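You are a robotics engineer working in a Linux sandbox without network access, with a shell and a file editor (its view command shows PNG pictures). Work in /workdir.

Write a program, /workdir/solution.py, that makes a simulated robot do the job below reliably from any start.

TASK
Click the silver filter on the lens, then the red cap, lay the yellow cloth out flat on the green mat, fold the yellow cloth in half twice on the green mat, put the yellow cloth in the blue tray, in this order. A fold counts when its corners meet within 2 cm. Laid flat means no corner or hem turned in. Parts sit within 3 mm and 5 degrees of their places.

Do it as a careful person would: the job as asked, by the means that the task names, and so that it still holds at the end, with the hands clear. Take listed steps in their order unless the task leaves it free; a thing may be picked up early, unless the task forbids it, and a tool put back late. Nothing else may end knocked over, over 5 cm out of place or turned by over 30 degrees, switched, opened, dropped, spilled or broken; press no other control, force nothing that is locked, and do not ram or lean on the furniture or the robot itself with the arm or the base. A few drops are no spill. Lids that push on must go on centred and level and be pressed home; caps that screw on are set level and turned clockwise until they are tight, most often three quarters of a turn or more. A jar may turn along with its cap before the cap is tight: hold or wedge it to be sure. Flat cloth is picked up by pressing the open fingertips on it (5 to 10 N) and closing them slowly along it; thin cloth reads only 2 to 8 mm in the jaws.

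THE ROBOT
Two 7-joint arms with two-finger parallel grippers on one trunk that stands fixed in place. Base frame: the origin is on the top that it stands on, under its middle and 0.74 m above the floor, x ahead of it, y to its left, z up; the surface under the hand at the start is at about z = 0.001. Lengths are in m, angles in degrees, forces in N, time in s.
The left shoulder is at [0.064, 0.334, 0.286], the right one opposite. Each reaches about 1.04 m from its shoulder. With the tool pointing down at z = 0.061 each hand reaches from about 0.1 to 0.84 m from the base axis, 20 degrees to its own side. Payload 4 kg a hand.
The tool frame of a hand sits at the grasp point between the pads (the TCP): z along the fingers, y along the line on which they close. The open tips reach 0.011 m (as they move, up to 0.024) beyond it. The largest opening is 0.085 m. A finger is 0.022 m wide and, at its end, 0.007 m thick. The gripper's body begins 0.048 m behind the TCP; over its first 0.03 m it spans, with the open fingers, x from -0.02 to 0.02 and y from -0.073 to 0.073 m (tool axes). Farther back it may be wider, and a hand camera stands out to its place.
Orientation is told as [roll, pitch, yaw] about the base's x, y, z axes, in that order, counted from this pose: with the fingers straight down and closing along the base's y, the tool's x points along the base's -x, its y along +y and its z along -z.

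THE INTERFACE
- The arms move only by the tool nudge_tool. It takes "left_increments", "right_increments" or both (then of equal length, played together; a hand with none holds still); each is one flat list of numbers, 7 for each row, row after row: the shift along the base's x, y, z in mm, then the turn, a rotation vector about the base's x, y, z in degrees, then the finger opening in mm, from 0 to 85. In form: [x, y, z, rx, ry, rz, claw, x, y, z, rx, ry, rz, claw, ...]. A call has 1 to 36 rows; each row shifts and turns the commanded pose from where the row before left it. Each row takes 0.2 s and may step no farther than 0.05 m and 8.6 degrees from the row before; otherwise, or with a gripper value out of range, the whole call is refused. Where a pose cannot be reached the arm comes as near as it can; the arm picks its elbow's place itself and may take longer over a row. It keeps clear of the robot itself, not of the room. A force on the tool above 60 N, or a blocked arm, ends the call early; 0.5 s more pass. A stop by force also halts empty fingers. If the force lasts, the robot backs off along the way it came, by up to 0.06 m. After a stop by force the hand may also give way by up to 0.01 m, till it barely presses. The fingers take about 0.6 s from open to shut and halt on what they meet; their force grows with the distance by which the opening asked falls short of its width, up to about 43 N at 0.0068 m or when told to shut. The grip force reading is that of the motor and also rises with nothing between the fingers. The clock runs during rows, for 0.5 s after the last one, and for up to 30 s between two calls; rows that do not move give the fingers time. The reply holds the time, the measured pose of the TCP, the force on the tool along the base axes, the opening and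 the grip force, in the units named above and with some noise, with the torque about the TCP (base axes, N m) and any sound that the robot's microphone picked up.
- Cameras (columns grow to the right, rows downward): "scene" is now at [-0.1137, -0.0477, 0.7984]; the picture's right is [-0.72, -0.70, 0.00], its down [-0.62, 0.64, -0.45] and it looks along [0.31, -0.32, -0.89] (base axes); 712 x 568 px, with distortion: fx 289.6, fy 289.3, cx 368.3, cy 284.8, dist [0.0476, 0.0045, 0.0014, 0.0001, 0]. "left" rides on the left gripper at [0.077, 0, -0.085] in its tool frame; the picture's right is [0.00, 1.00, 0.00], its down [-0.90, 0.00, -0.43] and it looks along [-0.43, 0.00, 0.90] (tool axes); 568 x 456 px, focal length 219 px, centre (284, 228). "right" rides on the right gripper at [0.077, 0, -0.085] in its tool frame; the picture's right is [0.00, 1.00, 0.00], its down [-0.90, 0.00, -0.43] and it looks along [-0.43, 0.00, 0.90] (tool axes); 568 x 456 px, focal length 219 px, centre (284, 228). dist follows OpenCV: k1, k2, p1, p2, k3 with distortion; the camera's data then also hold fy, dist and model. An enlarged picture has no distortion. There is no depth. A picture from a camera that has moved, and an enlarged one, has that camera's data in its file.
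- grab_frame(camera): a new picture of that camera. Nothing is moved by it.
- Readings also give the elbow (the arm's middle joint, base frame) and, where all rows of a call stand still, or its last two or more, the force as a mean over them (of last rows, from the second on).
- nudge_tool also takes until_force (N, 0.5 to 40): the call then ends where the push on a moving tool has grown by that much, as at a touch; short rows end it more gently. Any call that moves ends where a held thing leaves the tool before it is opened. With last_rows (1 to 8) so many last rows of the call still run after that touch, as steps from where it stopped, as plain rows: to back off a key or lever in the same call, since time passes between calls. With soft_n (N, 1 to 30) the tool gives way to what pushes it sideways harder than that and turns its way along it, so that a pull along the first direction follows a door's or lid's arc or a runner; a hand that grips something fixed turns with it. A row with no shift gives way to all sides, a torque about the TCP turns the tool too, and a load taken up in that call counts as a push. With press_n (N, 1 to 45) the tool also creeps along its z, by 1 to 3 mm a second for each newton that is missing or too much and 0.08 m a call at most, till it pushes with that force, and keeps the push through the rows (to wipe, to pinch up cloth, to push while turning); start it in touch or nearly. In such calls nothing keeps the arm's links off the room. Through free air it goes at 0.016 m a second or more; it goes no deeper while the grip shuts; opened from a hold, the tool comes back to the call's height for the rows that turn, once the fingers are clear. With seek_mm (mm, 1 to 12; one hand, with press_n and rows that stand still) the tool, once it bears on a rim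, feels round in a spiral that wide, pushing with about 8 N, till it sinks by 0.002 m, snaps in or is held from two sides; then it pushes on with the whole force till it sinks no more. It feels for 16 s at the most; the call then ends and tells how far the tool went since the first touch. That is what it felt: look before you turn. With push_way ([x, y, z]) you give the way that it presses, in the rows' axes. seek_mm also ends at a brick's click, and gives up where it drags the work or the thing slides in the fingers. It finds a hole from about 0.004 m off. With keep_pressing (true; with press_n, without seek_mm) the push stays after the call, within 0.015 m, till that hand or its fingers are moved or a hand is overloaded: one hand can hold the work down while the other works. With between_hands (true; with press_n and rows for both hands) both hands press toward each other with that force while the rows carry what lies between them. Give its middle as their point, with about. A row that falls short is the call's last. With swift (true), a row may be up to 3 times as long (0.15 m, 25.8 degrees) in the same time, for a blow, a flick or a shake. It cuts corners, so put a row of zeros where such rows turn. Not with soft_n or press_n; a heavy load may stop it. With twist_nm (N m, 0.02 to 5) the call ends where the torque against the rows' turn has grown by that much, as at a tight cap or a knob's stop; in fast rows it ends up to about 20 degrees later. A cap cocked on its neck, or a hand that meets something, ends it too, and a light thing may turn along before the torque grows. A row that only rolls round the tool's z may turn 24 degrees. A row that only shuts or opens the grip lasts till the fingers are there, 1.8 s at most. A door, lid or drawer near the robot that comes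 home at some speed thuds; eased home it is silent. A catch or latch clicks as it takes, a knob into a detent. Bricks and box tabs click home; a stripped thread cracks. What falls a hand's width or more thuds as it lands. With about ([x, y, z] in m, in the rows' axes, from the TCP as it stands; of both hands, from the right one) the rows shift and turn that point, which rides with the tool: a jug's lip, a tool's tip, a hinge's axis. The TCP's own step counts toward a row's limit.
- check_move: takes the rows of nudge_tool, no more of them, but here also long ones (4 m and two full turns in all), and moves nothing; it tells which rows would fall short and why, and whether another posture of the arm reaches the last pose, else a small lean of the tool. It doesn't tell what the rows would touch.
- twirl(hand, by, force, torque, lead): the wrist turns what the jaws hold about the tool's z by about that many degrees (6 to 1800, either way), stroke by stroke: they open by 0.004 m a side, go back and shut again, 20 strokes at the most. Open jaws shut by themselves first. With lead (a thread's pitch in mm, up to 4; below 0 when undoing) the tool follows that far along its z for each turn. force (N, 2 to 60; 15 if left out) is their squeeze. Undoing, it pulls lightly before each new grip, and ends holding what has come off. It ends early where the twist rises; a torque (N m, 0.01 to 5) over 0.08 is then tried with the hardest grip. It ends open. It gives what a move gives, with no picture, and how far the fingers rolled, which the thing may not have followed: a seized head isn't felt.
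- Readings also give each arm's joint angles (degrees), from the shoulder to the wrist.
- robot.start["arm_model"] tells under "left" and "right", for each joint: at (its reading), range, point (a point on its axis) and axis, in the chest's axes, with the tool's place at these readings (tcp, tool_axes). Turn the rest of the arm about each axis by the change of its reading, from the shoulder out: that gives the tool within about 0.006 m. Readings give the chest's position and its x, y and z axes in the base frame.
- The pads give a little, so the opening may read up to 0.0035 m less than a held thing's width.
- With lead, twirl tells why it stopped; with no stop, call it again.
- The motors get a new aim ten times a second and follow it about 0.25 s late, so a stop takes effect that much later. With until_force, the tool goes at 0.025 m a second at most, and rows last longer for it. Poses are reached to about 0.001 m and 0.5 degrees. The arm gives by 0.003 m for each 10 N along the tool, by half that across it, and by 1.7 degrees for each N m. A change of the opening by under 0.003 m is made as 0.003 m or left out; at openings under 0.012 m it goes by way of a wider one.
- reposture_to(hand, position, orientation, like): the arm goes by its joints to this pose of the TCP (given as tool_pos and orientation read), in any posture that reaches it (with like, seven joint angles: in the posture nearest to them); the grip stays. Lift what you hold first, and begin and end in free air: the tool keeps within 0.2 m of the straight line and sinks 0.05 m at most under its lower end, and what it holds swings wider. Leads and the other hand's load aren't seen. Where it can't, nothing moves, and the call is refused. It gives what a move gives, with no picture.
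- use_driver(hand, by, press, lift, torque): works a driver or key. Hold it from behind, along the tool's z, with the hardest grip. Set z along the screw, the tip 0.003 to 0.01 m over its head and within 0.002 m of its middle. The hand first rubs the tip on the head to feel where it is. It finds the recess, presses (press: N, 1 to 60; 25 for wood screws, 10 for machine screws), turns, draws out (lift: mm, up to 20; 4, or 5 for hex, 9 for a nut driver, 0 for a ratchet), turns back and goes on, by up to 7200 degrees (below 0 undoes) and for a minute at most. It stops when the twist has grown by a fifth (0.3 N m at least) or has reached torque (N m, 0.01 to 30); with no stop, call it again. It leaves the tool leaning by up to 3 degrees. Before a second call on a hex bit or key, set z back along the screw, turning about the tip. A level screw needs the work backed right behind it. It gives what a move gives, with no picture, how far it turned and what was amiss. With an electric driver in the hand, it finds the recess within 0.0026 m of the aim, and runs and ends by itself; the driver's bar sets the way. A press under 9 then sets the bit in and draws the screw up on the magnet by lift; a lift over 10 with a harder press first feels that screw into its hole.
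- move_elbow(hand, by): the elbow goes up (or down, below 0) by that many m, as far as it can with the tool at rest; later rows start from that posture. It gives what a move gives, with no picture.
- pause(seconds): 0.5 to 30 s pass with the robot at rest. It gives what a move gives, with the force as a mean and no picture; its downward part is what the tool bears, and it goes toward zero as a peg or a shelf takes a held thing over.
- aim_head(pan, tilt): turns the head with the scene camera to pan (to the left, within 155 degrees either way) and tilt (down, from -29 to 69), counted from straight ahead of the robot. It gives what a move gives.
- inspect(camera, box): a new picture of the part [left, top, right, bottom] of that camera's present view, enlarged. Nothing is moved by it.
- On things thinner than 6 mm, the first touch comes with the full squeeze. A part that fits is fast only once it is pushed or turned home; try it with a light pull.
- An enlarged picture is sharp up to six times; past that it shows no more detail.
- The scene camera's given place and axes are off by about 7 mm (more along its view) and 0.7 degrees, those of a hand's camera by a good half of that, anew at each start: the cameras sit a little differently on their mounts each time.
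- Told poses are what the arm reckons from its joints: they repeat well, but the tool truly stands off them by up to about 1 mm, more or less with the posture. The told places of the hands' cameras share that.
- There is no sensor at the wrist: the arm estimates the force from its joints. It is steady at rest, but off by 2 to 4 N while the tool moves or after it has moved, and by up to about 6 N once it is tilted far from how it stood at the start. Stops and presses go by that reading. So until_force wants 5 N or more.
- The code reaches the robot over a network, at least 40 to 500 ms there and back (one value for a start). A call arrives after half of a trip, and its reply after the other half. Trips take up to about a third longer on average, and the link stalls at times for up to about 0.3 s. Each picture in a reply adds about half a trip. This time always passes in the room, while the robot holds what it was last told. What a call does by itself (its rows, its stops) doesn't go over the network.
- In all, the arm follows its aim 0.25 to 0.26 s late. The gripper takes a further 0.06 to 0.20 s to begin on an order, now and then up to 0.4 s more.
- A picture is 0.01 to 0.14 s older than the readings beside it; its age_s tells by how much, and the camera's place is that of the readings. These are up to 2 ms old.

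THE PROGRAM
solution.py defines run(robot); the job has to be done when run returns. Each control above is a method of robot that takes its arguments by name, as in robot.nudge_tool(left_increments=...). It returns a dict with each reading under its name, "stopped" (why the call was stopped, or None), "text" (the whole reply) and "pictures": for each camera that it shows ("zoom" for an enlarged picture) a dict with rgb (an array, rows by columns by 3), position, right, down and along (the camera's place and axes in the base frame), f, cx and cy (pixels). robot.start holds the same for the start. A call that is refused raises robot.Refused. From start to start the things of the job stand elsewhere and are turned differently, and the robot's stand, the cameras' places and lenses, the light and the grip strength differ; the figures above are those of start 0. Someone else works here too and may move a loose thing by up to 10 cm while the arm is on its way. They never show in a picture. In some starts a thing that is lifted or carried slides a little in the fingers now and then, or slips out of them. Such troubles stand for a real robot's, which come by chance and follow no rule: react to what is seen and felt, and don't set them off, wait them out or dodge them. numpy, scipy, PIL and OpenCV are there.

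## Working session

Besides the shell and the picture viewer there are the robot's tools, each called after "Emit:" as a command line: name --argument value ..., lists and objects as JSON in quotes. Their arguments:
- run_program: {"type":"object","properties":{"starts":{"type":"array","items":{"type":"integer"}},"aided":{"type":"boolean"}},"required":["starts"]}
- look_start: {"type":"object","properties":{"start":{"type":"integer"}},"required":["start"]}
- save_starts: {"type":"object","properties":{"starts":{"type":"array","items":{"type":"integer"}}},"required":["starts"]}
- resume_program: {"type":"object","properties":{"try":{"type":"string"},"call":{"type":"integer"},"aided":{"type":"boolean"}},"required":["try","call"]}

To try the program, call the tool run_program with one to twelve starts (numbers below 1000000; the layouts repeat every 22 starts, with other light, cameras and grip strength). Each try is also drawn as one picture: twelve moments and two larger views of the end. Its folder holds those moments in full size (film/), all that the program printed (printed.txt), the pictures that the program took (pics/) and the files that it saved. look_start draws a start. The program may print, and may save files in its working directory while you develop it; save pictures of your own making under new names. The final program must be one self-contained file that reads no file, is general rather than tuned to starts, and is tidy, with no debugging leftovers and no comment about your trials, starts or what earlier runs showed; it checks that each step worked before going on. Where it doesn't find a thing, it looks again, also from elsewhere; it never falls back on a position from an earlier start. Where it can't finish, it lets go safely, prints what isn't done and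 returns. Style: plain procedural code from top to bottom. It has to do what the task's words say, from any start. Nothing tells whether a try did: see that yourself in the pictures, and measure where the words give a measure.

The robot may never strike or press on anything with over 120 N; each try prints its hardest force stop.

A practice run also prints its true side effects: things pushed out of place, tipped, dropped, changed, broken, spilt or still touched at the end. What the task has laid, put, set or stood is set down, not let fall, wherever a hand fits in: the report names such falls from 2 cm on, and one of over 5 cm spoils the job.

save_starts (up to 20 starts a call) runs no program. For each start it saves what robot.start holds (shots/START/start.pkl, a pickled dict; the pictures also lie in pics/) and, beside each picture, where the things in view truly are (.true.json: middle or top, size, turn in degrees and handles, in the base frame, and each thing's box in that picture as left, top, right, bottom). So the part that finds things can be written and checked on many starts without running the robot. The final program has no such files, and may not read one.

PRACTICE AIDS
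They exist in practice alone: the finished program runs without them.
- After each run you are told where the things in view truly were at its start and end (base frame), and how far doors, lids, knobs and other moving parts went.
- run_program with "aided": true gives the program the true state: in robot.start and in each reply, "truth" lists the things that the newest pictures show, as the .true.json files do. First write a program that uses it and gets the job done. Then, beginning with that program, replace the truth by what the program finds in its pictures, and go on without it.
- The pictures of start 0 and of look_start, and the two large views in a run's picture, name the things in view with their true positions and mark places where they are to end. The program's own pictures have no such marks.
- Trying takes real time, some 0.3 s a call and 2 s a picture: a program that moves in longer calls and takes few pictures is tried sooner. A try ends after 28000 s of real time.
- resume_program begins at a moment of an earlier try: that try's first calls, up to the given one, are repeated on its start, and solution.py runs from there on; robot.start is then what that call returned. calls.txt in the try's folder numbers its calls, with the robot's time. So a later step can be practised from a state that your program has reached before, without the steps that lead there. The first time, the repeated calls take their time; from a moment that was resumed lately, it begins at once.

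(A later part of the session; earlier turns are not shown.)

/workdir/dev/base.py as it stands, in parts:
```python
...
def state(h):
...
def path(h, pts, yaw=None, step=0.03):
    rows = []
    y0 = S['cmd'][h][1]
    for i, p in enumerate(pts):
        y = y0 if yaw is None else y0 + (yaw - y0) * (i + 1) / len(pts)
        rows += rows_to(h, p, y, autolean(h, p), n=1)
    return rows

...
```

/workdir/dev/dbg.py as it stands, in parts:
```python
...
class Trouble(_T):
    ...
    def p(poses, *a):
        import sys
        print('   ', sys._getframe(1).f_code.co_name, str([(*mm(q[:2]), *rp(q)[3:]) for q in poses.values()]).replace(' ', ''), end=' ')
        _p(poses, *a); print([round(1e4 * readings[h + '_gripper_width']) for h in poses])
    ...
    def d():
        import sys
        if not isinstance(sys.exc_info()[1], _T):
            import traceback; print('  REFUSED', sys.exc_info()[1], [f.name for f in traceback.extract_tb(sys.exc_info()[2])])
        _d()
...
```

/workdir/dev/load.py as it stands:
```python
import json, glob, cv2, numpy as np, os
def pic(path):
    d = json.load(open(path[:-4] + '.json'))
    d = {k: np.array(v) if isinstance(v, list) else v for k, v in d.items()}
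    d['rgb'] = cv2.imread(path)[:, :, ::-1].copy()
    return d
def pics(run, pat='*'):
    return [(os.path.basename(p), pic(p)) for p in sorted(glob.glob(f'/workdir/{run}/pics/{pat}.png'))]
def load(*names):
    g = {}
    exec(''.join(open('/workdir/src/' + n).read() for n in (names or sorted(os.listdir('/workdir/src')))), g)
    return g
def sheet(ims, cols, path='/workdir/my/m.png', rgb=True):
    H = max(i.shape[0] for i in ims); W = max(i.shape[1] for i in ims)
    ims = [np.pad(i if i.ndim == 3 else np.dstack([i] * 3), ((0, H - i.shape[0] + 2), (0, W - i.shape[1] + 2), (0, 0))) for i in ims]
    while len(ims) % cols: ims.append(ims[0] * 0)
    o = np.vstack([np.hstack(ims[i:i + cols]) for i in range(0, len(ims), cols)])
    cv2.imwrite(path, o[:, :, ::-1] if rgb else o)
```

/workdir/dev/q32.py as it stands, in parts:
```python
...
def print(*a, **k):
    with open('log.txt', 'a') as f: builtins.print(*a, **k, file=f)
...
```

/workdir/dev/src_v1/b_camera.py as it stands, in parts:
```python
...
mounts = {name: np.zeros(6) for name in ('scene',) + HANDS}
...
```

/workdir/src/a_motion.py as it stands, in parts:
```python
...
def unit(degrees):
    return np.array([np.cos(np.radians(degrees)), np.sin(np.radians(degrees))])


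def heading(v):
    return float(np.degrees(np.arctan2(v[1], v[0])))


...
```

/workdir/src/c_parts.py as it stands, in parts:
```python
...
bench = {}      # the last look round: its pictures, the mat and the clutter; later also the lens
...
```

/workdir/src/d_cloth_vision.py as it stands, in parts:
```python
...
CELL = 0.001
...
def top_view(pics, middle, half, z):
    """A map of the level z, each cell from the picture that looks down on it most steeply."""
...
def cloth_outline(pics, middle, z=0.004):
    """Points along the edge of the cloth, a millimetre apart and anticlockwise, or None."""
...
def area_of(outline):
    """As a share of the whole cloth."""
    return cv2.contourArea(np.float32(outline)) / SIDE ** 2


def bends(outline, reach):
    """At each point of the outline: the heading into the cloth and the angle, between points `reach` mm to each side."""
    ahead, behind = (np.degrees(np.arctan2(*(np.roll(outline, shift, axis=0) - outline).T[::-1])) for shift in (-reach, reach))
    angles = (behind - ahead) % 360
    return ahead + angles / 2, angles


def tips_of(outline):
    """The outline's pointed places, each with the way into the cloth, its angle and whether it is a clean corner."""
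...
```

```bash
cd /workdir; cat dev/lg.py dev/t7.py dev/t10.py dev/fs.py; ls runs | tail -30; ls runs/104_start0 runs/104_start0/* | head -60
```

```text
import sys,glob,re,ast,numpy as np,itertools,os
def gaps(C,pairs): 
    C=np.array(C); return '%d/%d'%(max(np.linalg.norm((C[i]-C[j])[:2]) for i,j in pairs),max(np.linalg.norm(C[i]-C[j]) for i,j in pairs))
def g(C,op):
    if op is None: return ''
    if op<0.33: return gaps(C,list(itertools.combinations(range(4),2)))
    if 0.45<op<0.56: return min((gaps(C,p) for p in ([(0,1),(2,3)],[(0,3),(1,2)])),key=lambda s:int(s.split('/')[0]))
    return ''
for R in sorted(glob.glob('/workdir/runs/%s_*'%sys.argv[1]),key=lambda r:int(r.split('start')[1])):
    f=R+'/log.txt'; out=[]
    if not os.path.exists(f): f=R+'/printed.txt'
    for l in open(f):
        l=l.strip()
        m=re.search(r'see_cloth (#\d+ )?\(a([\d.]+),\[.*?\],(.*)\)$',l)
        if m:
            t=ast.literal_eval(m[3]); out.append('%s%s'%((m[1] or '').strip()+':',m[2][:4])+(('<%s>'%g(t[1],t[0])).replace('<>','') if t else '')); continue
        m=re.match(r'TRUE (\w+) (\S+) (\S+)',l)
        if m and m[1] in ('landed','released','pinched','hanging','laid','down'): continue
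        if m: out.append(m[1]+('<%s>'%g(ast.literal_eval(m[2]),float(m[3])) if m[2]!='None' else '?')); continue
        m=re.match(r'(draw_open|lay_out|fold|into_tray) \[.*?\] (.*)',l)
        if m: out.append(m[1][0].upper()+re.sub(r'\[\d+(, \d+)?\]| ','',m[2])[:90].replace("miss['left']",'ml').replace("miss['right']",'mr').replace("miss['right','left']",'mb')); continue
        if l.startswith(('HANDS','TRUE [')): continue
        if l.startswith('!'):
            if "['heard: snap']" in l: continue
            out.append('!{'+re.sub(r'stopped in row|; the commanded.*|hand|the ','',l[l.index('['):])[2:90].strip()+'}'); continue
        if 'click_on' in l: out.append(l.split()[2][0]+l.split()[3]); continue
        out.append('{'+re.sub(r'\[\(\[.*','',l)[:100]+'}')
    print(R.split('start')[1]+'|',' '.join(out))
import sys; sys.path.insert(0,'/workdir/dev')
from load import *
import pickle,re,ast
g=load(); globals().update(g)
ims=[]
for run in sys.argv[3:]:
    run,*rng=run.split(':')
    st=glob.glob(f'runs/{run}/**/state.pkl',recursive=True)
    b,m=pickle.load(open(st[0],'rb')); mounts.update(m); bench.update(b)
    info=[]
    for l in open(f'runs/{run}/log.txt'):
        if 'see_cloth' in l:
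            q=re.search(r',(\[\[.*\]\])\)\)',l); info.append([ast.literal_eval(q[1]) if q else [],[]])
        q=re.match(r'\s+\w+ (\[\(.*?\)\])',l)
        if q and info: info[-1][1]+=ast.literal_eval(q[1])
    P=[dict(p,name=n[4:-4]) for n,p in pics('runs/'+run) if n[4:-4] in ('right','left') and not n.startswith('000')]
    P=[p for p in P if p['position'][2]>0.3 and abs(p['position'][0]-0.3)<0.02]
    mine=[]
    for a,c in zip(P,P[1:]):
        if abs(a['position'][1]-b['lane']-0.125)<0.02 and abs(c['position'][1]-b['lane']+0.095)<0.02:
            pts,v=top_view([a,c],(0.28,b['lane']),0.26,0.004); v=v.astype(np.uint8).copy()
            O=cloth_outline([a,c],(0.3,b['lane']))
            px=lambda p: tuple(np.int32((np.array(p[:2])-pts[0,0,:2])/CELL+0.5))
            if len(mine)<len(info):
                C,Q=info[len(mine)]
                for k,p in enumerate(C): cv2.circle(v,px(np.array(p)/1000),6,[(255,0,0),(255,0,255),(0,0,255),(0,255,255)][k],-1)
                for q in Q: p=np.array(q[:2])/1000; d=0.02*unit(q[2]+90); cv2.line(v,px(p-d),px(p+d),(0,0,0),4)
            v=cv2.resize(v[::-1,20:-10],None,fx=float(sys.argv[2]),fy=float(sys.argv[2]),interpolation=cv2.INTER_AREA)
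            cv2.putText(v,run[:3]+' '+run[9:]+' r%d'%len(mine),(3,14),0,0.45,(255,255,255)); mine.append(v)
    ims+=mine[slice(*map(int,rng))] if rng else mine
sheet(ims,int(sys.argv[1]))
import sys; sys.path.insert(0,'/workdir/dev')
from load import *
import pickle
g=load(); globals().update(g)
# twice-folded top views on the mat, and in the tray
ims=[]
for run in sorted(glob.glob('runs/%s_*'%sys.argv[1]),key=lambda r:int(r.split('start')[1])):
    st=glob.glob(f'{run}/**/state.pkl',recursive=True)
    if not st: continue
    b,m=pickle.load(open(st[0],'rb')); mounts.update(m); bench.update(b)
    P=[dict(p,name=n[4:-4]) for n,p in pics(run) if n[4:-4] in ('right','left') and not n.startswith('000')]
    P=[p for p in P if p['position'][2]>0.3]
    got=None
    for i,(a,c) in enumerate(zip(P,P[1:])):
        if abs(a['position'][1]-b['lane']-0.125)<0.02 and abs(c['position'][1]-b['lane']+0.095)<0.02 and abs(a['position'][0]-0.3)<0.02:
            O=cloth_outline([a,c],(0.3,b['lane']))
            if O is not None and 0.23<area_of(O)<0.3 and outside(b['mat'],O).max()<0.03:
                got=i; pts,v=top_view([a,c],O.mean(0),0.125,0.008); break
    if got is None: continue
    v=v.astype(np.uint8)[::-1].copy(); cv2.putText(v,run[14:],(3,14),0,0.45,(255,255,255)); ims.append(v)
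    T=[p for p in P[got+2:] if abs(p['position'][1]-b['tray'][1]-0.075)<0.03]
    if len(T)>1: ims.append(top_view([T[1]],b['tray'][:2],0.125,0.008)[1].astype(np.uint8)[::-1])
    else: ims.append(v*0)
s=float(sys.argv[3]) if len(sys.argv)>3 else 1
sheet([cv2.resize(i,None,fx=s,fy=s,interpolation=cv2.INTER_AREA) for i in ims],int(sys.argv[2]))
import sys,glob,re,ast,numpy as np
# per fold: corners relative to the right hand's landing place: (ahead, aside, z)
for R in sorted(glob.glob('/workdir/runs/%s_*'%sys.argv[1]),key=lambda r:int(r.split('start')[1])):
    L=[l.strip() for l in open(R+'/log.txt')]
    for i,l in enumerate(L):
        if not l.startswith('HANDS'): continue
        hr,hl,er,el,way=map(np.array,ast.literal_eval(l.split()[1])); way=way/1000
        second=abs(way[1])>0.7
        if second!=(sys.argv[2]=='2'): continue
        h,e=(hr,er) if hr[0]<hl[0] or not second else (hl,el)
        side=np.array([-way[1],way[0]]); side*=np.sign(side@(hr+hl-2*h))
        st=[]
        for m in L[i-1:]:
            q=re.match(r'TRUE (\w+) (\[\S+)',m) or re.search(r'(see_cloth).*,(\[\[.*\]\])\)\)',m)
            if q: st.append((q[1],np.array(ast.literal_eval(q[2]))))
            if 'see_cloth' in m: break
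        ref=st[0][1]; order=np.argsort(ref[:,2])
        o=ref[order[0],:2] if second else e
        print(R.split('start')[1].ljust(2),'hand %d seen %d,%d'%((h-o)@way,(e-o)@way,(e-o)@side),end=' ')
        for n,C in st:
            idx=range(4) if second else [k for k in range(4) if np.linalg.norm(ref[k,:2]-e)<120]
            print('|',n[0],' '.join('%d,%d,%d'%((C[k,:2]-o)@way,(C[k,:2]-o)@side,C[k,2]) for k in idx),end=' ')
        print()
102_start0
102_start1
102_start10
102_start11
102_start12
102_start13
102_start16
102_start2
102_start21
102_start4
102_start6
102_start8
103_start0
103_start1
103_start10
103_start11
103_start13
103_start16
103_start2
103_start8
104_start0
104_start10
104_start11
104_start12
104_start13
104_start2
104_start3
104_start4
104_start5
104_start6
runs/104_start0/calls.txt
runs/104_start0/film.png
runs/104_start0/log.txt
runs/104_start0/printed.txt
runs/104_start0/solution.py
runs/104_start0/state.pkl

runs/104_start0:
calls.txt
film
film.png
log.txt
pics
printed.txt
solution.py
state.pkl

runs/104_start0/film:
00_0s.png
01_59s.png
02_82s.png
03_123s.png
04_175s.png
05_225s.png
06_282s.png
07_319s.png
08_368s.png
09_481s.png
10_521s.png
11_522s.png

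runs/104_start0/pics:
000_left.json
000_left.png
000_right.json
000_right.png
000_scene.json
000_scene.png
004_right.json
004_right.png
006_right.json
006_right.png
009_right.json
009_right.png
012_right.json
012_right.png
014_scene.json
014_scene.png
016_left.json
016_left.png
019_left.json
019_left.png
021_left.json
021_left.png
024_scene.json
024_scene.png
027_right.json
027_right.png
029_right.json
029_right.png
```

```bash
cd /workdir; for r in 102 103 104; do echo == $r; python3 dev/lg.py $r | cut -c1-700; done
```

```text
== 102
0| {TROUBLE 82 the fingers missed the filter } f#58 c#74 #83:0.44 D #105:0.84 L #126:1.02 F #167:0.53<12/18> F #208:0.26<27/27> I {685 lies_in_tray True} end<22/33>
1| f#37 c#53 #61:0.43 D #83:0.81 L #105:1.01 F #146:0.52<9/12> F #187:0.26<9/11> I {664 lies_in_tray True} end<11/14>
2| f#32 c#47 #55:0.44 D #77:0.80 L #99:1.00 F #140:0.54<21/21> F #181:0.27<19/23> I {623 lies_in_tray True} end<20/25>
4| {TROUBLE 84 the fingers missed the filter } f#58 c#78 #86:0.42 D #108:0.79 D #130:0.79 L #152:0.99 F #193:0.50<44/46> F #234:0.28<52/55> D !{left  out of reach, approached as far as arm can: row 3 (row 3: arm would meet other arm} #256:0.28<259/259> D :0.33 {LIMIT} end<>
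6| f#37 c#53 #62:0.43 D #84:0.72 D #106:0.58 Dmrmr #136:0.84 L #159:1.00 F #200:0.53<17/20> F #241:0.26<16/20> I {845 lies_in_tray True} end<15/18>
8| {TROUBLE 79 the fingers missed the filter } f#58 c#74 #83:0.43 D #105:0.85 L #126:1.01 F #167:0.52<13/16> D #189:0.23<349/349> D #211:0.32<352/352> D #233:0.33<342/342> D :0.32<348/348> {LIMIT} end<348/348>
10| f#32 !{heard: thud', ' 10 (right ): held thing left tool} {TROUBLE 127 the cap has slipped or the lens has moved } c#77 #85:0.43 D #107:0.82 L #128:1.01 F #169:0.54<31/31> F #210:0.27<42/45> I {706 lies_in_tray True} end<32/32>
11| f#32 c#47 #55:0.42 D #77:0.77 L #99:0.99 F #140:0.52<10/16> F #181:0.26<13/14> I {594 lies_in_tray True} end<19/22>
12| f#32 c#53 #62:0.43 D {TROUBLE 179 the cloth has slipped from the fingers } #80:0.42 D #102:0.67 Dmr #128:0.84 L #149:0.98 F #190:0.52<6/14> F #231:0.27<17/18> I {730 lies_in_tray True} end<17/19>
13| f#32 {TROUBLE 110 the fingers missed the cap } c#73 #81:0.43 D #103:0.82 L #124:1.00 F #165:0.53<8/15> F #206:0.27<25/25> I {648 lies_in_tray True} end<29/29>
16| {TROUBLE 84 the fingers missed the filter } f#58 c#74 #85:0.43 D #107:0.87 L #128:1.02 F #169:0.52<3/9> F #210:0.26<14/15> I {683 lies_in_tray True} end<13/13>
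21| f#32 c#47 #57:0.44 Dml !{5 (left ): held thing left tool} {TROUBLE 180 the cloth has slipped from the fingers } #82:0.41 D #105:0.32<400/400> DTROUBLE319theclothhasbeenmoved[([0.11,-0.16,0.067,211,-18,-11],0.0485,0.1),([0.145,0.138,0 #121:0.32<400/400> D #144:0.31<362/362> D #167:0.32<382/382> D #190:0.37 D :0.37 {LIMIT} end<>
== 103
0| #24:0.44 D #46:0.73 L #68:1.02 F #93:0.53<10/10> F #117:0.27<61/61> {LIMIT}
1| #24:0.43 D !{26 (right ): held thing left tool} {TROUBLE 124 the cloth has slipped from the fingers } #47:0.34 D #69:0.29<342/342> D #91:0.29<317/317> D #113:0.28<322/322> D :0.30<329/329> {LIMIT}
2| #24:0.43 Dmr #52:0.84 L #74:1.02 F #99:0.53<25/28> F #125:0.29<103/103> {LIMIT}
8| #24:0.43 D #46:0.71 Dmrmr #76:0.73 D !{5 (left ): held thing left tool} {TROUBLE 294 the cloth has slipped from the fingers } !{right  out of reach, approached as far as arm can: row 4 (row 4: joint 4 at its end (1 i} #95:0.74 D #117:0.77 Lml :1.04 {LIMIT}
10| #24:0.43 D #50:0.80 L #72:1.01 F #97:0.53<10/10> F #125:0.29<94/94> {LIMIT}
11| #24:0.42 D #48:0.84 L #69:1.00 F #94:0.52<25/27> F #120:0.29<118/118> {LIMIT}
13| #24:0.42 D #46:0.80 L #68:1.00 F #93:0.52<9/10> F #121:0.27<123/124> {LIMIT}
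16| #26:0.43 D #48:0.73 D #70:0.62 DmrmrmrTROUBLE291thefingersdidnotcatchthecloth[([0.375,-0. #97:0.61 D !{3 (right ): held thing left tool} {TROUBLE 350 the cloth has slipped from the fingers } #115:0.59 D :0.72 {LIMIT}
== 104
0| #24:0.44 D #50:0.90 L #72:1.00 {{mid}} {fold1_mid [(293,-521,91,0,0),(289,-218,91,0,0)] [24, 24]} #92:0.53<9/10> F #120:0.30<209/209> DmlmlmlTROUBLE420thefingersdidnotcatchthecloth[([0.454,-0.308 #147:0.30<205/205> D :0.23<271/271> {LIMIT} end<271/271>
2| #24:0.43 D #46:0.83 L #68:1.01 {{v2}} {fold1_v2 [(428,-514,270,0,0),(428,-259,270,0,0)] [27, 36]} #92:0.52<12/15> F #120:0.27<53/54> I {1 lies_in_tray False} end<276/276>
3| #26:0.43 D #48:0.79 L #70:1.01 {{v2}} {fold1_v2 [(429,-493,270,0,0),(430,-240,270,0,0)] [28, 32]} #94:0.52<7/15> F {TROUBLE 373 the cloth is not where it should be } #121:0.23<58/58> I {1 lies_in_tray False} end<>
4| #24:0.42 D #46:0.72 D #72:0.78 L #96:1.01 {{mid}} {fold1_mid [(296,-515,91,0,0),(293,-222,91,0,0)] [29, 26]} #116:0.52<8/8> F #148:0.28<204/204> I {1 lies_in_tray False} end<169/169>
5| #24:0.44 D !{4 (right ): held thing left tool} {TROUBLE 103 the cloth has slipped from the fingers } #43:0.42 Dmr !{6 (right ): held thing left tool} {TROUBLE 173 the cloth has slipped from the fingers } #66:0.40 D #87:0.44 D #109:0.88 L #131:0.95 Dmr :0.84 {LIMIT} end<>
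6| #24:0.42 D #50:0.84 L #73:0.97 {{mid}} {fold1_mid [(285,-519,89,0,0),(290,-217,89,0,0)] [29, 29]} #93:0.52<13/20> F #125:0.23<44/47> I {1 lies_in_tray False} end<>
10| #24:0.43 D #50:0.78 L #73:0.98 {{mid}} {fold1_mid [(290,-484,90,0,0),(289,-184,90,0,0)] [26, 26]} #93:0.53<9/9> F {TROUBLE 338 the cloth is not where it should be } #119:0.26<69/69> I {1 lies_in_tray False} end<>
11| #24:0.42 D #46:0.84 L #67:0.98 {{mid}} {fold1_mid [(287,-543,89,0,0),(295,-242,89,0,0)] [24, 24]} #87:0.52<8/8> F #115:0.27<64/66> I {1 lies_in_tray False} end<310/311>
12| #24:0.43 D #50:0.83 L #73:1.00 {{mid}} {fold1_mid [(283,-487,90,0,0),(283,-183,90,0,0)] [28, 36]} #93:0.52<10/11> F {TROUBLE 310 the cloth is not where it should be } #120:0.27<58/58> I {1 lies_in_tray False} end<328/328>
13| #24:0.42 D #46:0.70 D #68:0.67 D #90:0.66 DmrmrmrTROUBLE339thefingersdidnotcatchthecloth[([0.389,-0. #117:0.64 D #139:0.59 D :0.66 {LIMIT} end<>
```

```bash
cd /workdir; python3 dev/t7.py 6 0.55 104_start0:0:2 104_start2:0:2 104_start4:0:3 104_start5:0:5 104_start13 103_start16 2>&1 | tail -3
```

```text
(no output)
```

View /workdir/my/m.png

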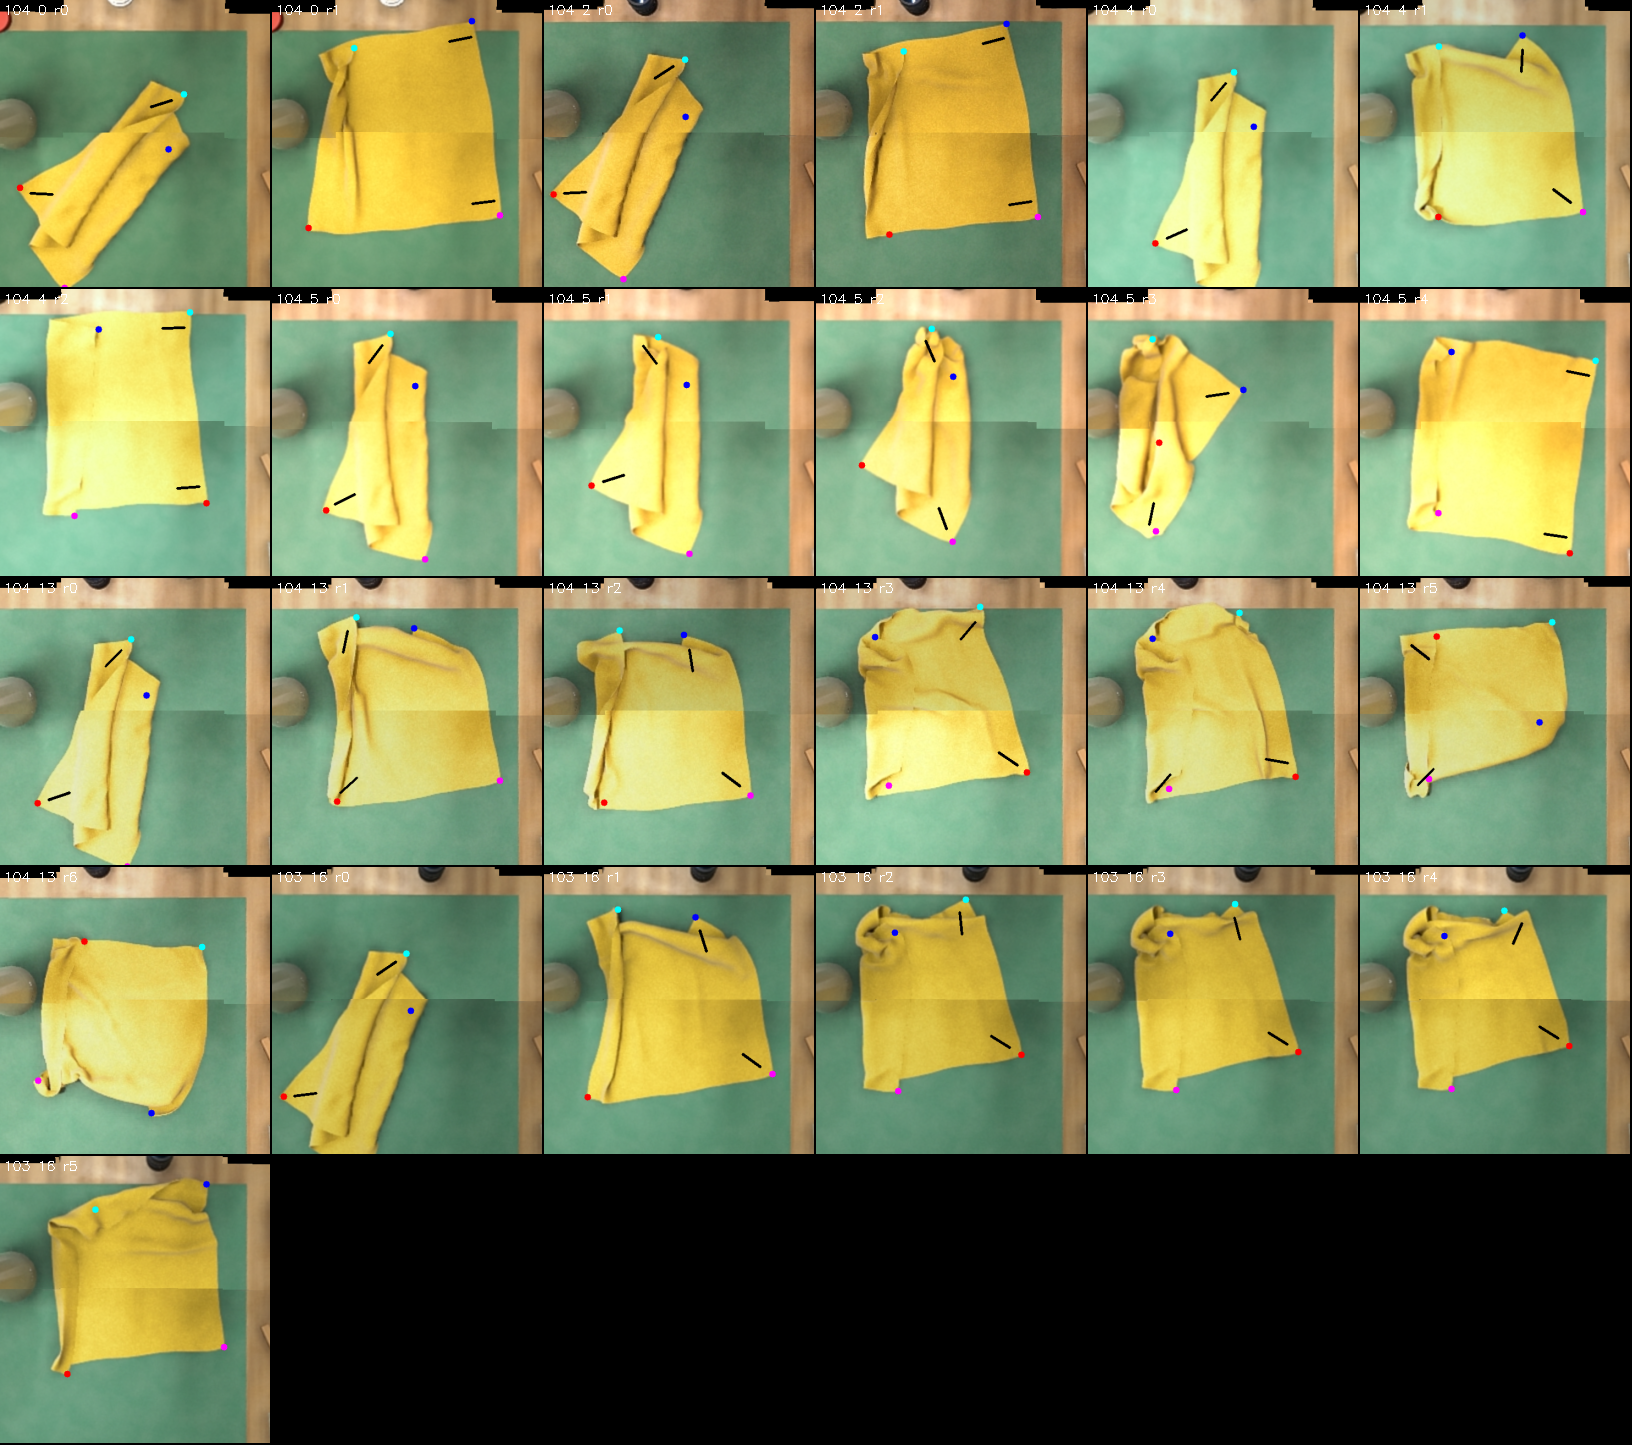

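```bash
cd /workdir; python3 dev/t7.py 6 0.5 103_start1 102_start21 102_start8:3 102_start6:0:4 102_start12:1:4 2>&1 | tail -3
```

```text
(no output)
```

View /workdir/my/m.png

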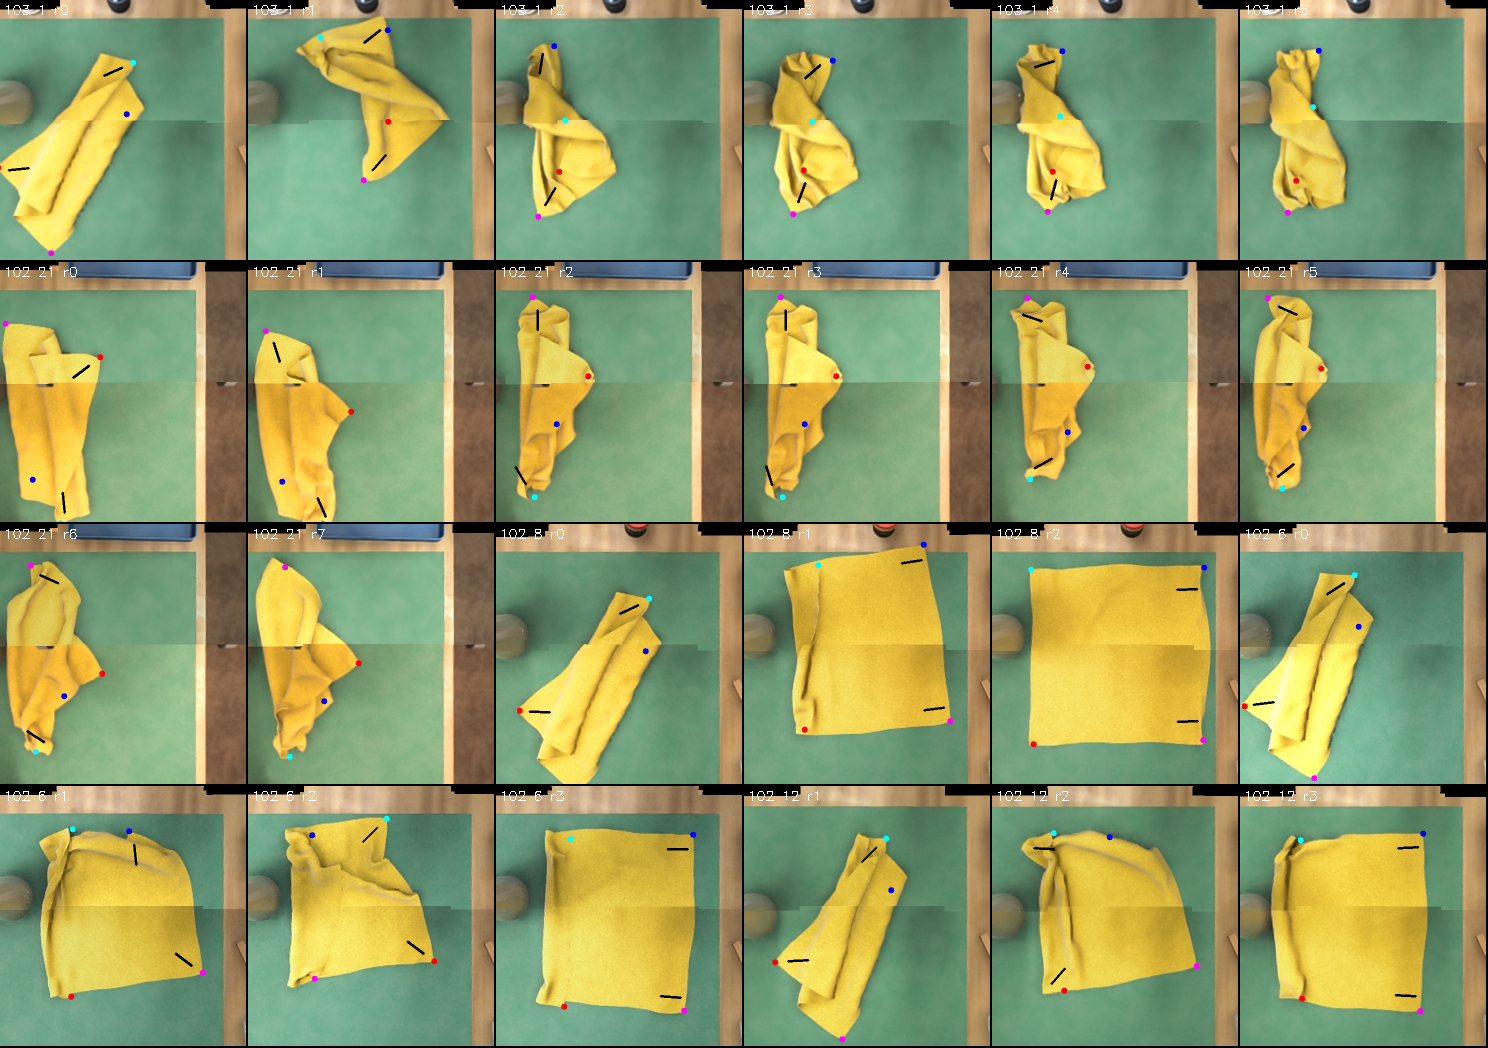

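```bash
cd /workdir; cat dev/load.py; cat > dev/ds.py <<'E'
import sys; sys.path.insert(0,'/workdir/dev')
from load import *
import pickle,re,ast,os
g=load(); globals().update(g)
D=pickle.load(open('my/ds.pkl','rb')) if os.path.exists('my/ds.pkl') else {}
for run in sorted(glob.glob('runs/*_start*')):
    name=run[5:]
    if name in D or not os.path.exists(run+'/log.txt') or not os.path.exists(run+'/state.pkl') or int(name[:3])<int(sys.argv[1]): continue
    b,m=pickle.load(open(run+'/state.pkl','rb')); mounts.update(m); bench.update(b)
    if 'lane' not in b or 'tray' not in b: continue
    info=[]
    for l in open(run+'/log.txt'):
        if 'see_cloth' in l:
            q=re.search(r',(\[\[.*\]\])\)\)',l); a=re.search(r'\(a([\d.]+)',l); info.append([ast.literal_eval(q[1]) if q else None,float(a[1]) if a else -1,None])
        q=re.match(r'\s+(\w+) (\[\(.*?\)\])',l)
        if q and info and info[-1][2] is None: info[-1][2]=q[1]
    P=[dict(p,name=n[4:-4]) for n,p in pics(run) if n[4:-4] in ('right','left') and not n.startswith('000')]
    P=[p for p in P if p['position'][2]>0.3 and abs(p['position'][0]-0.3)<0.02]
    out=[]
    for i,(a,c) in enumerate(zip(P,P[1:])):
        if abs(a['position'][1]-b['lane']-0.125)<0.02 and abs(c['position'][1]-b['lane']+0.095)<0.02 and len(out)<len(info):
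            O=cloth_outline([a,c],(0.3,b['lane']))
            C,ar,act=info[len(out)]
            if O is None: continue
            if abs(area_of(O)-ar)>0.03: continue
            pts,v=top_view([a,c],(0.28,b['lane']),0.3,0.004)
            out.append(dict(O=O,C=C,act=act,view=cv2.imencode('.jpg',v.astype(np.uint8),[1,92])[1],org=pts[0,0,:2]))
    D[name]=(b,out)
pickle.dump(D,open('my/ds.pkl','wb')); print(len(D),sum(len(o) for _,o in D.values()))
E
time python3 dev/ds.py 85
```

```text
import json, glob, cv2, numpy as np, os
def pic(path):
    d = json.load(open(path[:-4] + '.json'))
    d = {k: np.array(v) if isinstance(v, list) else v for k, v in d.items()}
    d['rgb'] = cv2.imread(path)[:, :, ::-1].copy()
    return d
def pics(run, pat='*'):
    return [(os.path.basename(p), pic(p)) for p in sorted(glob.glob(f'/workdir/{run}/pics/{pat}.png'))]
def load(*names):
    g = {}
    exec(''.join(open('/workdir/src/' + n).read() for n in (names or sorted(os.listdir('/workdir/src')))), g)
    return g
def sheet(ims, cols, path='/workdir/my/m.png', rgb=True):
    H = max(i.shape[0] for i in ims); W = max(i.shape[1] for i in ims)
    ims = [np.pad(i if i.ndim == 3 else np.dstack([i] * 3), ((0, H - i.shape[0] + 2), (0, W - i.shape[1] + 2), (0, 0))) for i in ims]
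    while len(ims) % cols: ims.append(ims[0] * 0)
    o = np.vstack([np.hstack(ims[i:i + cols]) for i in range(0, len(ims), cols)])
    cv2.imwrite(path, o[:, :, ::-1] if rgb else o)
41 237
real	3m50.985s
user	3m34.045s
sys	0m18.420s
```

```bash
cd /workdir; cat > dev/ev.py <<'E'
import sys; sys.path.insert(0,'/workdir/dev')
from load import *
import pickle
g=load(); globals().update(g)
D=pickle.load(open('my/ds.pkl','rb'))
rows=[]
for name,(b,out) in D.items():
    for k,s in enumerate(out):
        if s['act']!='draw_open' or not s['C']: continue
        C=np.array(s['C'])[:,:2]/1000
        for t in tips_of(s['O']):
            d=np.linalg.norm(C-t[0],axis=1).min()
            i=np.argmin(np.linalg.norm(s['O']-t[0],axis=1))
            rows.append((k>0,t[3],t[2],bends(s['O'],75)[1][i],d))
R=np.array(rows,float)
for first in (0,1):
  for clean in (0,1):
    for lo,hi in ((0,70),(70,85),(85,100),(100,115),(115,128),(128,140)):
        m=(R[:,0]==first)&(R[:,1]==clean)&(R[:,2]>=lo)&(R[:,2]<hi)
        if m.sum(): print('later' if first else 'heap','clean' if clean else '-',lo,hi,m.sum(),'<8mm %.2f <25 %.2f <50 %.2f'%tuple((R[m,4]<x).mean() for x in (0.008,0.025,0.05)))
E
python3 dev/ev.py
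```

```text
heap - 70 85 34 <8mm 1.00 <25 1.00 <50 1.00
heap - 85 100 6 <8mm 1.00 <25 1.00 <50 1.00
heap - 100 115 11 <8mm 0.00 <25 0.00 <50 1.00
heap - 115 128 71 <8mm 0.00 <25 0.00 <50 0.42
heap clean 85 100 42 <8mm 1.00 <25 1.00 <50 1.00
heap clean 100 115 82 <8mm 0.50 <25 0.50 <50 0.50
later - 0 70 8 <8mm 0.00 <25 0.38 <50 0.38
later - 70 85 5 <8mm 0.40 <25 0.60 <50 0.80
later - 85 100 14 <8mm 0.57 <25 0.64 <50 0.86
later - 100 115 20 <8mm 0.50 <25 0.65 <50 0.75
later - 115 128 50 <8mm 0.14 <25 0.32 <50 0.54
later - 128 140 37 <8mm 0.05 <25 0.30 <50 0.43
later clean 70 85 5 <8mm 0.20 <25 0.20 <50 0.60
later clean 85 100 54 <8mm 0.46 <25 0.54 <50 0.65
later clean 100 115 63 <8mm 0.68 <25 0.71 <50 0.75
```

```bash
cd /workdir; cat > dev/ev2.py <<'E'
import sys; sys.path.insert(0,'/workdir/dev')
from load import *
import pickle
g=load(); globals().update(g)
D=pickle.load(open('my/ds.pkl','rb'))
rows=[]
for name,(b,out) in D.items():
    for k,s in enumerate(out):
        if s['act'] not in('draw_open','lay_out') or not s['C'] or k==0: continue
        C=np.array(s['C'])[:,:2]/1000; O=s['O']
        v=cv2.imdecode(s['view'],1).astype(np.float32)
        L=np.log(cv2.GaussianBlur(v[...,0]+v[...,1],(0,0),2)+1)
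        G=np.hypot(*np.gradient(L))
        M=cv2.fillPoly(np.zeros(L.shape,np.uint8),[np.int32((O-s['org'])/0.001)],1); M=cv2.erode(M,cv2.getStructuringElement(cv2.MORPH_ELLIPSE,(17,17)))>0
        yy,xx=np.nonzero(M); P=np.column_stack([xx,yy])*0.001+s['org']; Gm=G[M]
        for t in tips_of(O):
            d=np.linalg.norm(C-t[0],axis=1).min()
            near=np.linalg.norm(P-t[0],axis=1)<0.07
            i=np.argmin(np.linalg.norm(O-t[0],axis=1))
            # straightness of both hems
            def dev(sg):
                seg=O[(i+sg*np.arange(8,90))%len(O)]; seg=seg-seg.mean(0); return np.linalg.svd(seg)[1][1]/np.sqrt(len(seg))
            if near.sum()>50: rows.append((t[3],t[2],np.percentile(Gm[near],93),max(dev(1),dev(-1)),d,s['act']=='lay_out',t[0][0]))
R=np.array(rows,float)
for clean in (0,1):
    for lo,hi in ((0,.003),(.003,.005),(.005,.007),(.007,.01),(.01,.015),(.015,1)):
        m=(R[:,0]==clean)&(R[:,2]>=lo)&(R[:,2]<hi)
        if m.sum(): print('clean' if clean else '-','rough',lo,hi,m.sum(),'<8mm %.2f <25 %.2f <50 %.2f'%tuple((R[m,4]<x).mean() for x in (0.008,0.025,0.05)))
for lo,hi in ((0,.0005),(.0005,.001),(.001,.002),(.002,.004),(.004,1)):
    m=(R[:,0]==1)&(R[:,3]>=lo)&(R[:,3]<hi)
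    if m.sum(): print('clean straight',lo,hi,m.sum(),'<8mm %.2f <25 %.2f <50 %.2f'%tuple((R[m,4]<x).mean() for x in (0.008,0.025,0.05)))
for clean in (0,1):
  for lo,hi in ((0,.17),(.17,.3),(.3,1)):
    m=(R[:,0]==clean)&(R[:,6]>=lo)&(R[:,6]<hi)
    if m.sum(): print(clean,'x',lo,hi,m.sum(),'<8mm %.2f <25 %.2f <50 %.2f'%tuple((R[m,4]<x).mean() for x in (0.008,0.025,0.05)))
E
python3 dev/ev2.py
```

```text
- rough 0 0.003 1 <8mm 0.00 <25 1.00 <50 1.00
- rough 0.003 0.005 2 <8mm 0.50 <25 0.50 <50 0.50
- rough 0.005 0.007 4 <8mm 0.25 <25 0.25 <50 0.50
- rough 0.007 0.01 5 <8mm 0.40 <25 0.60 <50 0.60
- rough 0.01 0.015 15 <8mm 0.20 <25 0.33 <50 0.47
- rough 0.015 1 136 <8mm 0.20 <25 0.41 <50 0.59
clean rough 0 0.003 10 <8mm 1.00 <25 1.00 <50 1.00
clean rough 0.003 0.005 37 <8mm 0.92 <25 0.92 <50 0.92
clean rough 0.005 0.007 61 <8mm 0.95 <25 0.98 <50 0.98
clean rough 0.007 0.01 24 <8mm 0.75 <25 0.79 <50 0.88
clean rough 0.01 0.015 20 <8mm 0.35 <25 0.50 <50 0.60
clean rough 0.015 1 112 <8mm 0.26 <25 0.33 <50 0.49
clean straight 0 0.0005 14 <8mm 0.93 <25 0.93 <50 0.93
clean straight 0.0005 0.001 112 <8mm 0.79 <25 0.82 <50 0.92
clean straight 0.001 0.002 78 <8mm 0.45 <25 0.53 <50 0.63
clean straight 0.002 0.004 40 <8mm 0.38 <25 0.47 <50 0.53
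clean straight 0.004 1 20 <8mm 0.25 <25 0.25 <50 0.30
0 x 0 0.17 92 <8mm 0.11 <25 0.32 <50 0.50
0 x 0.17 0.3 40 <8mm 0.28 <25 0.60 <50 0.75
0 x 0.3 1 31 <8mm 0.42 <25 0.45 <50 0.58
1 x 0 0.17 114 <8mm 0.26 <25 0.34 <50 0.50
1 x 0.17 0.3 24 <8mm 0.50 <25 0.58 <50 0.67
1 x 0.3 1 126 <8mm 0.90 <25 0.93 <50 0.94
```

```bash
cd /workdir; cat > dev/ev3.py <<'E'
import sys; sys.path.insert(0,'/workdir/dev')
from load import *
import pickle
g=load(); globals().update(g)
D=pickle.load(open('my/ds.pkl','rb'))
rows=[]
for name,(b,out) in D.items():
    for k,s in enumerate(out):
        if s['act'] not in('draw_open','lay_out') or not s['C']: continue
        C=np.array(s['C'])[:,:2]/1000; O=s['O']
        v=cv2.imdecode(s['view'],1).astype(np.float32)
        for t in tips_of(O):
            if not t[3]: continue
            d=np.linalg.norm(C-t[0],axis=1).min(); w=heading(t[1])
            a,c=np.mgrid[0.012:0.066:CELL,0.012:0.066:CELL][...,None]
            P=np.float32((t[0]+a*unit(w-45)+c*unit(w+45)-s['org'])/0.001)
            patch=cv2.remap(v,P,None,cv2.INTER_LINEAR)
            L=np.log(cv2.GaussianBlur(patch[...,0]+patch[...,1],(0,0),2)+1)
            G=np.hypot(*np.gradient(L))
            rows.append((k>0,np.percentile(G,93),d,s['act']=='lay_out' and t[0][0]>0.3))
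R=np.array(rows,float)
for later in (0,1):
    for lo,hi in ((0,.003),(.003,.005),(.005,.007),(.007,.0085),(.0085,.01),(.01,.012),(.012,.015),(.015,1)):
        m=(R[:,0]==later)&(R[:,1]>=lo)&(R[:,1]<hi)
        if m.sum(): print(later,'rough',lo,hi,m.sum(),'<8mm %.2f <25 %.2f <50 %.2f'%tuple((R[m,2]<x).mean() for x in (0.008,0.025,0.05)),'L',R[m,3].sum())
E
python3 dev/ev3.py
```

```text
0 rough 0 0.003 13 <8mm 1.00 <25 1.00 <50 1.00 L 0.0
0 rough 0.003 0.005 25 <8mm 1.00 <25 1.00 <50 1.00 L 0.0
0 rough 0.005 0.007 2 <8mm 1.00 <25 1.00 <50 1.00 L 0.0
0 rough 0.007 0.0085 1 <8mm 1.00 <25 1.00 <50 1.00 L 0.0
0 rough 0.01 0.012 2 <8mm 1.00 <25 1.00 <50 1.00 L 0.0
0 rough 0.012 0.015 6 <8mm 0.83 <25 0.83 <50 0.83 L 0.0
0 rough 0.015 1 75 <8mm 0.47 <25 0.47 <50 0.47 L 0.0
1 rough 0 0.003 12 <8mm 1.00 <25 1.00 <50 1.00 L 2.0
1 rough 0.003 0.005 45 <8mm 0.91 <25 0.91 <50 0.91 L 25.0
1 rough 0.005 0.007 63 <8mm 0.90 <25 0.94 <50 0.95 L 42.0
1 rough 0.007 0.0085 11 <8mm 0.73 <25 0.82 <50 0.91 L 6.0
1 rough 0.0085 0.01 5 <8mm 0.80 <25 1.00 <50 1.00 L 1.0
1 rough 0.01 0.012 9 <8mm 0.44 <25 0.56 <50 0.67 L 0.0
1 rough 0.012 0.015 8 <8mm 0.25 <25 0.50 <50 0.62 L 0.0
1 rough 0.015 1 111 <8mm 0.25 <25 0.32 <50 0.48 L 4.0
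```

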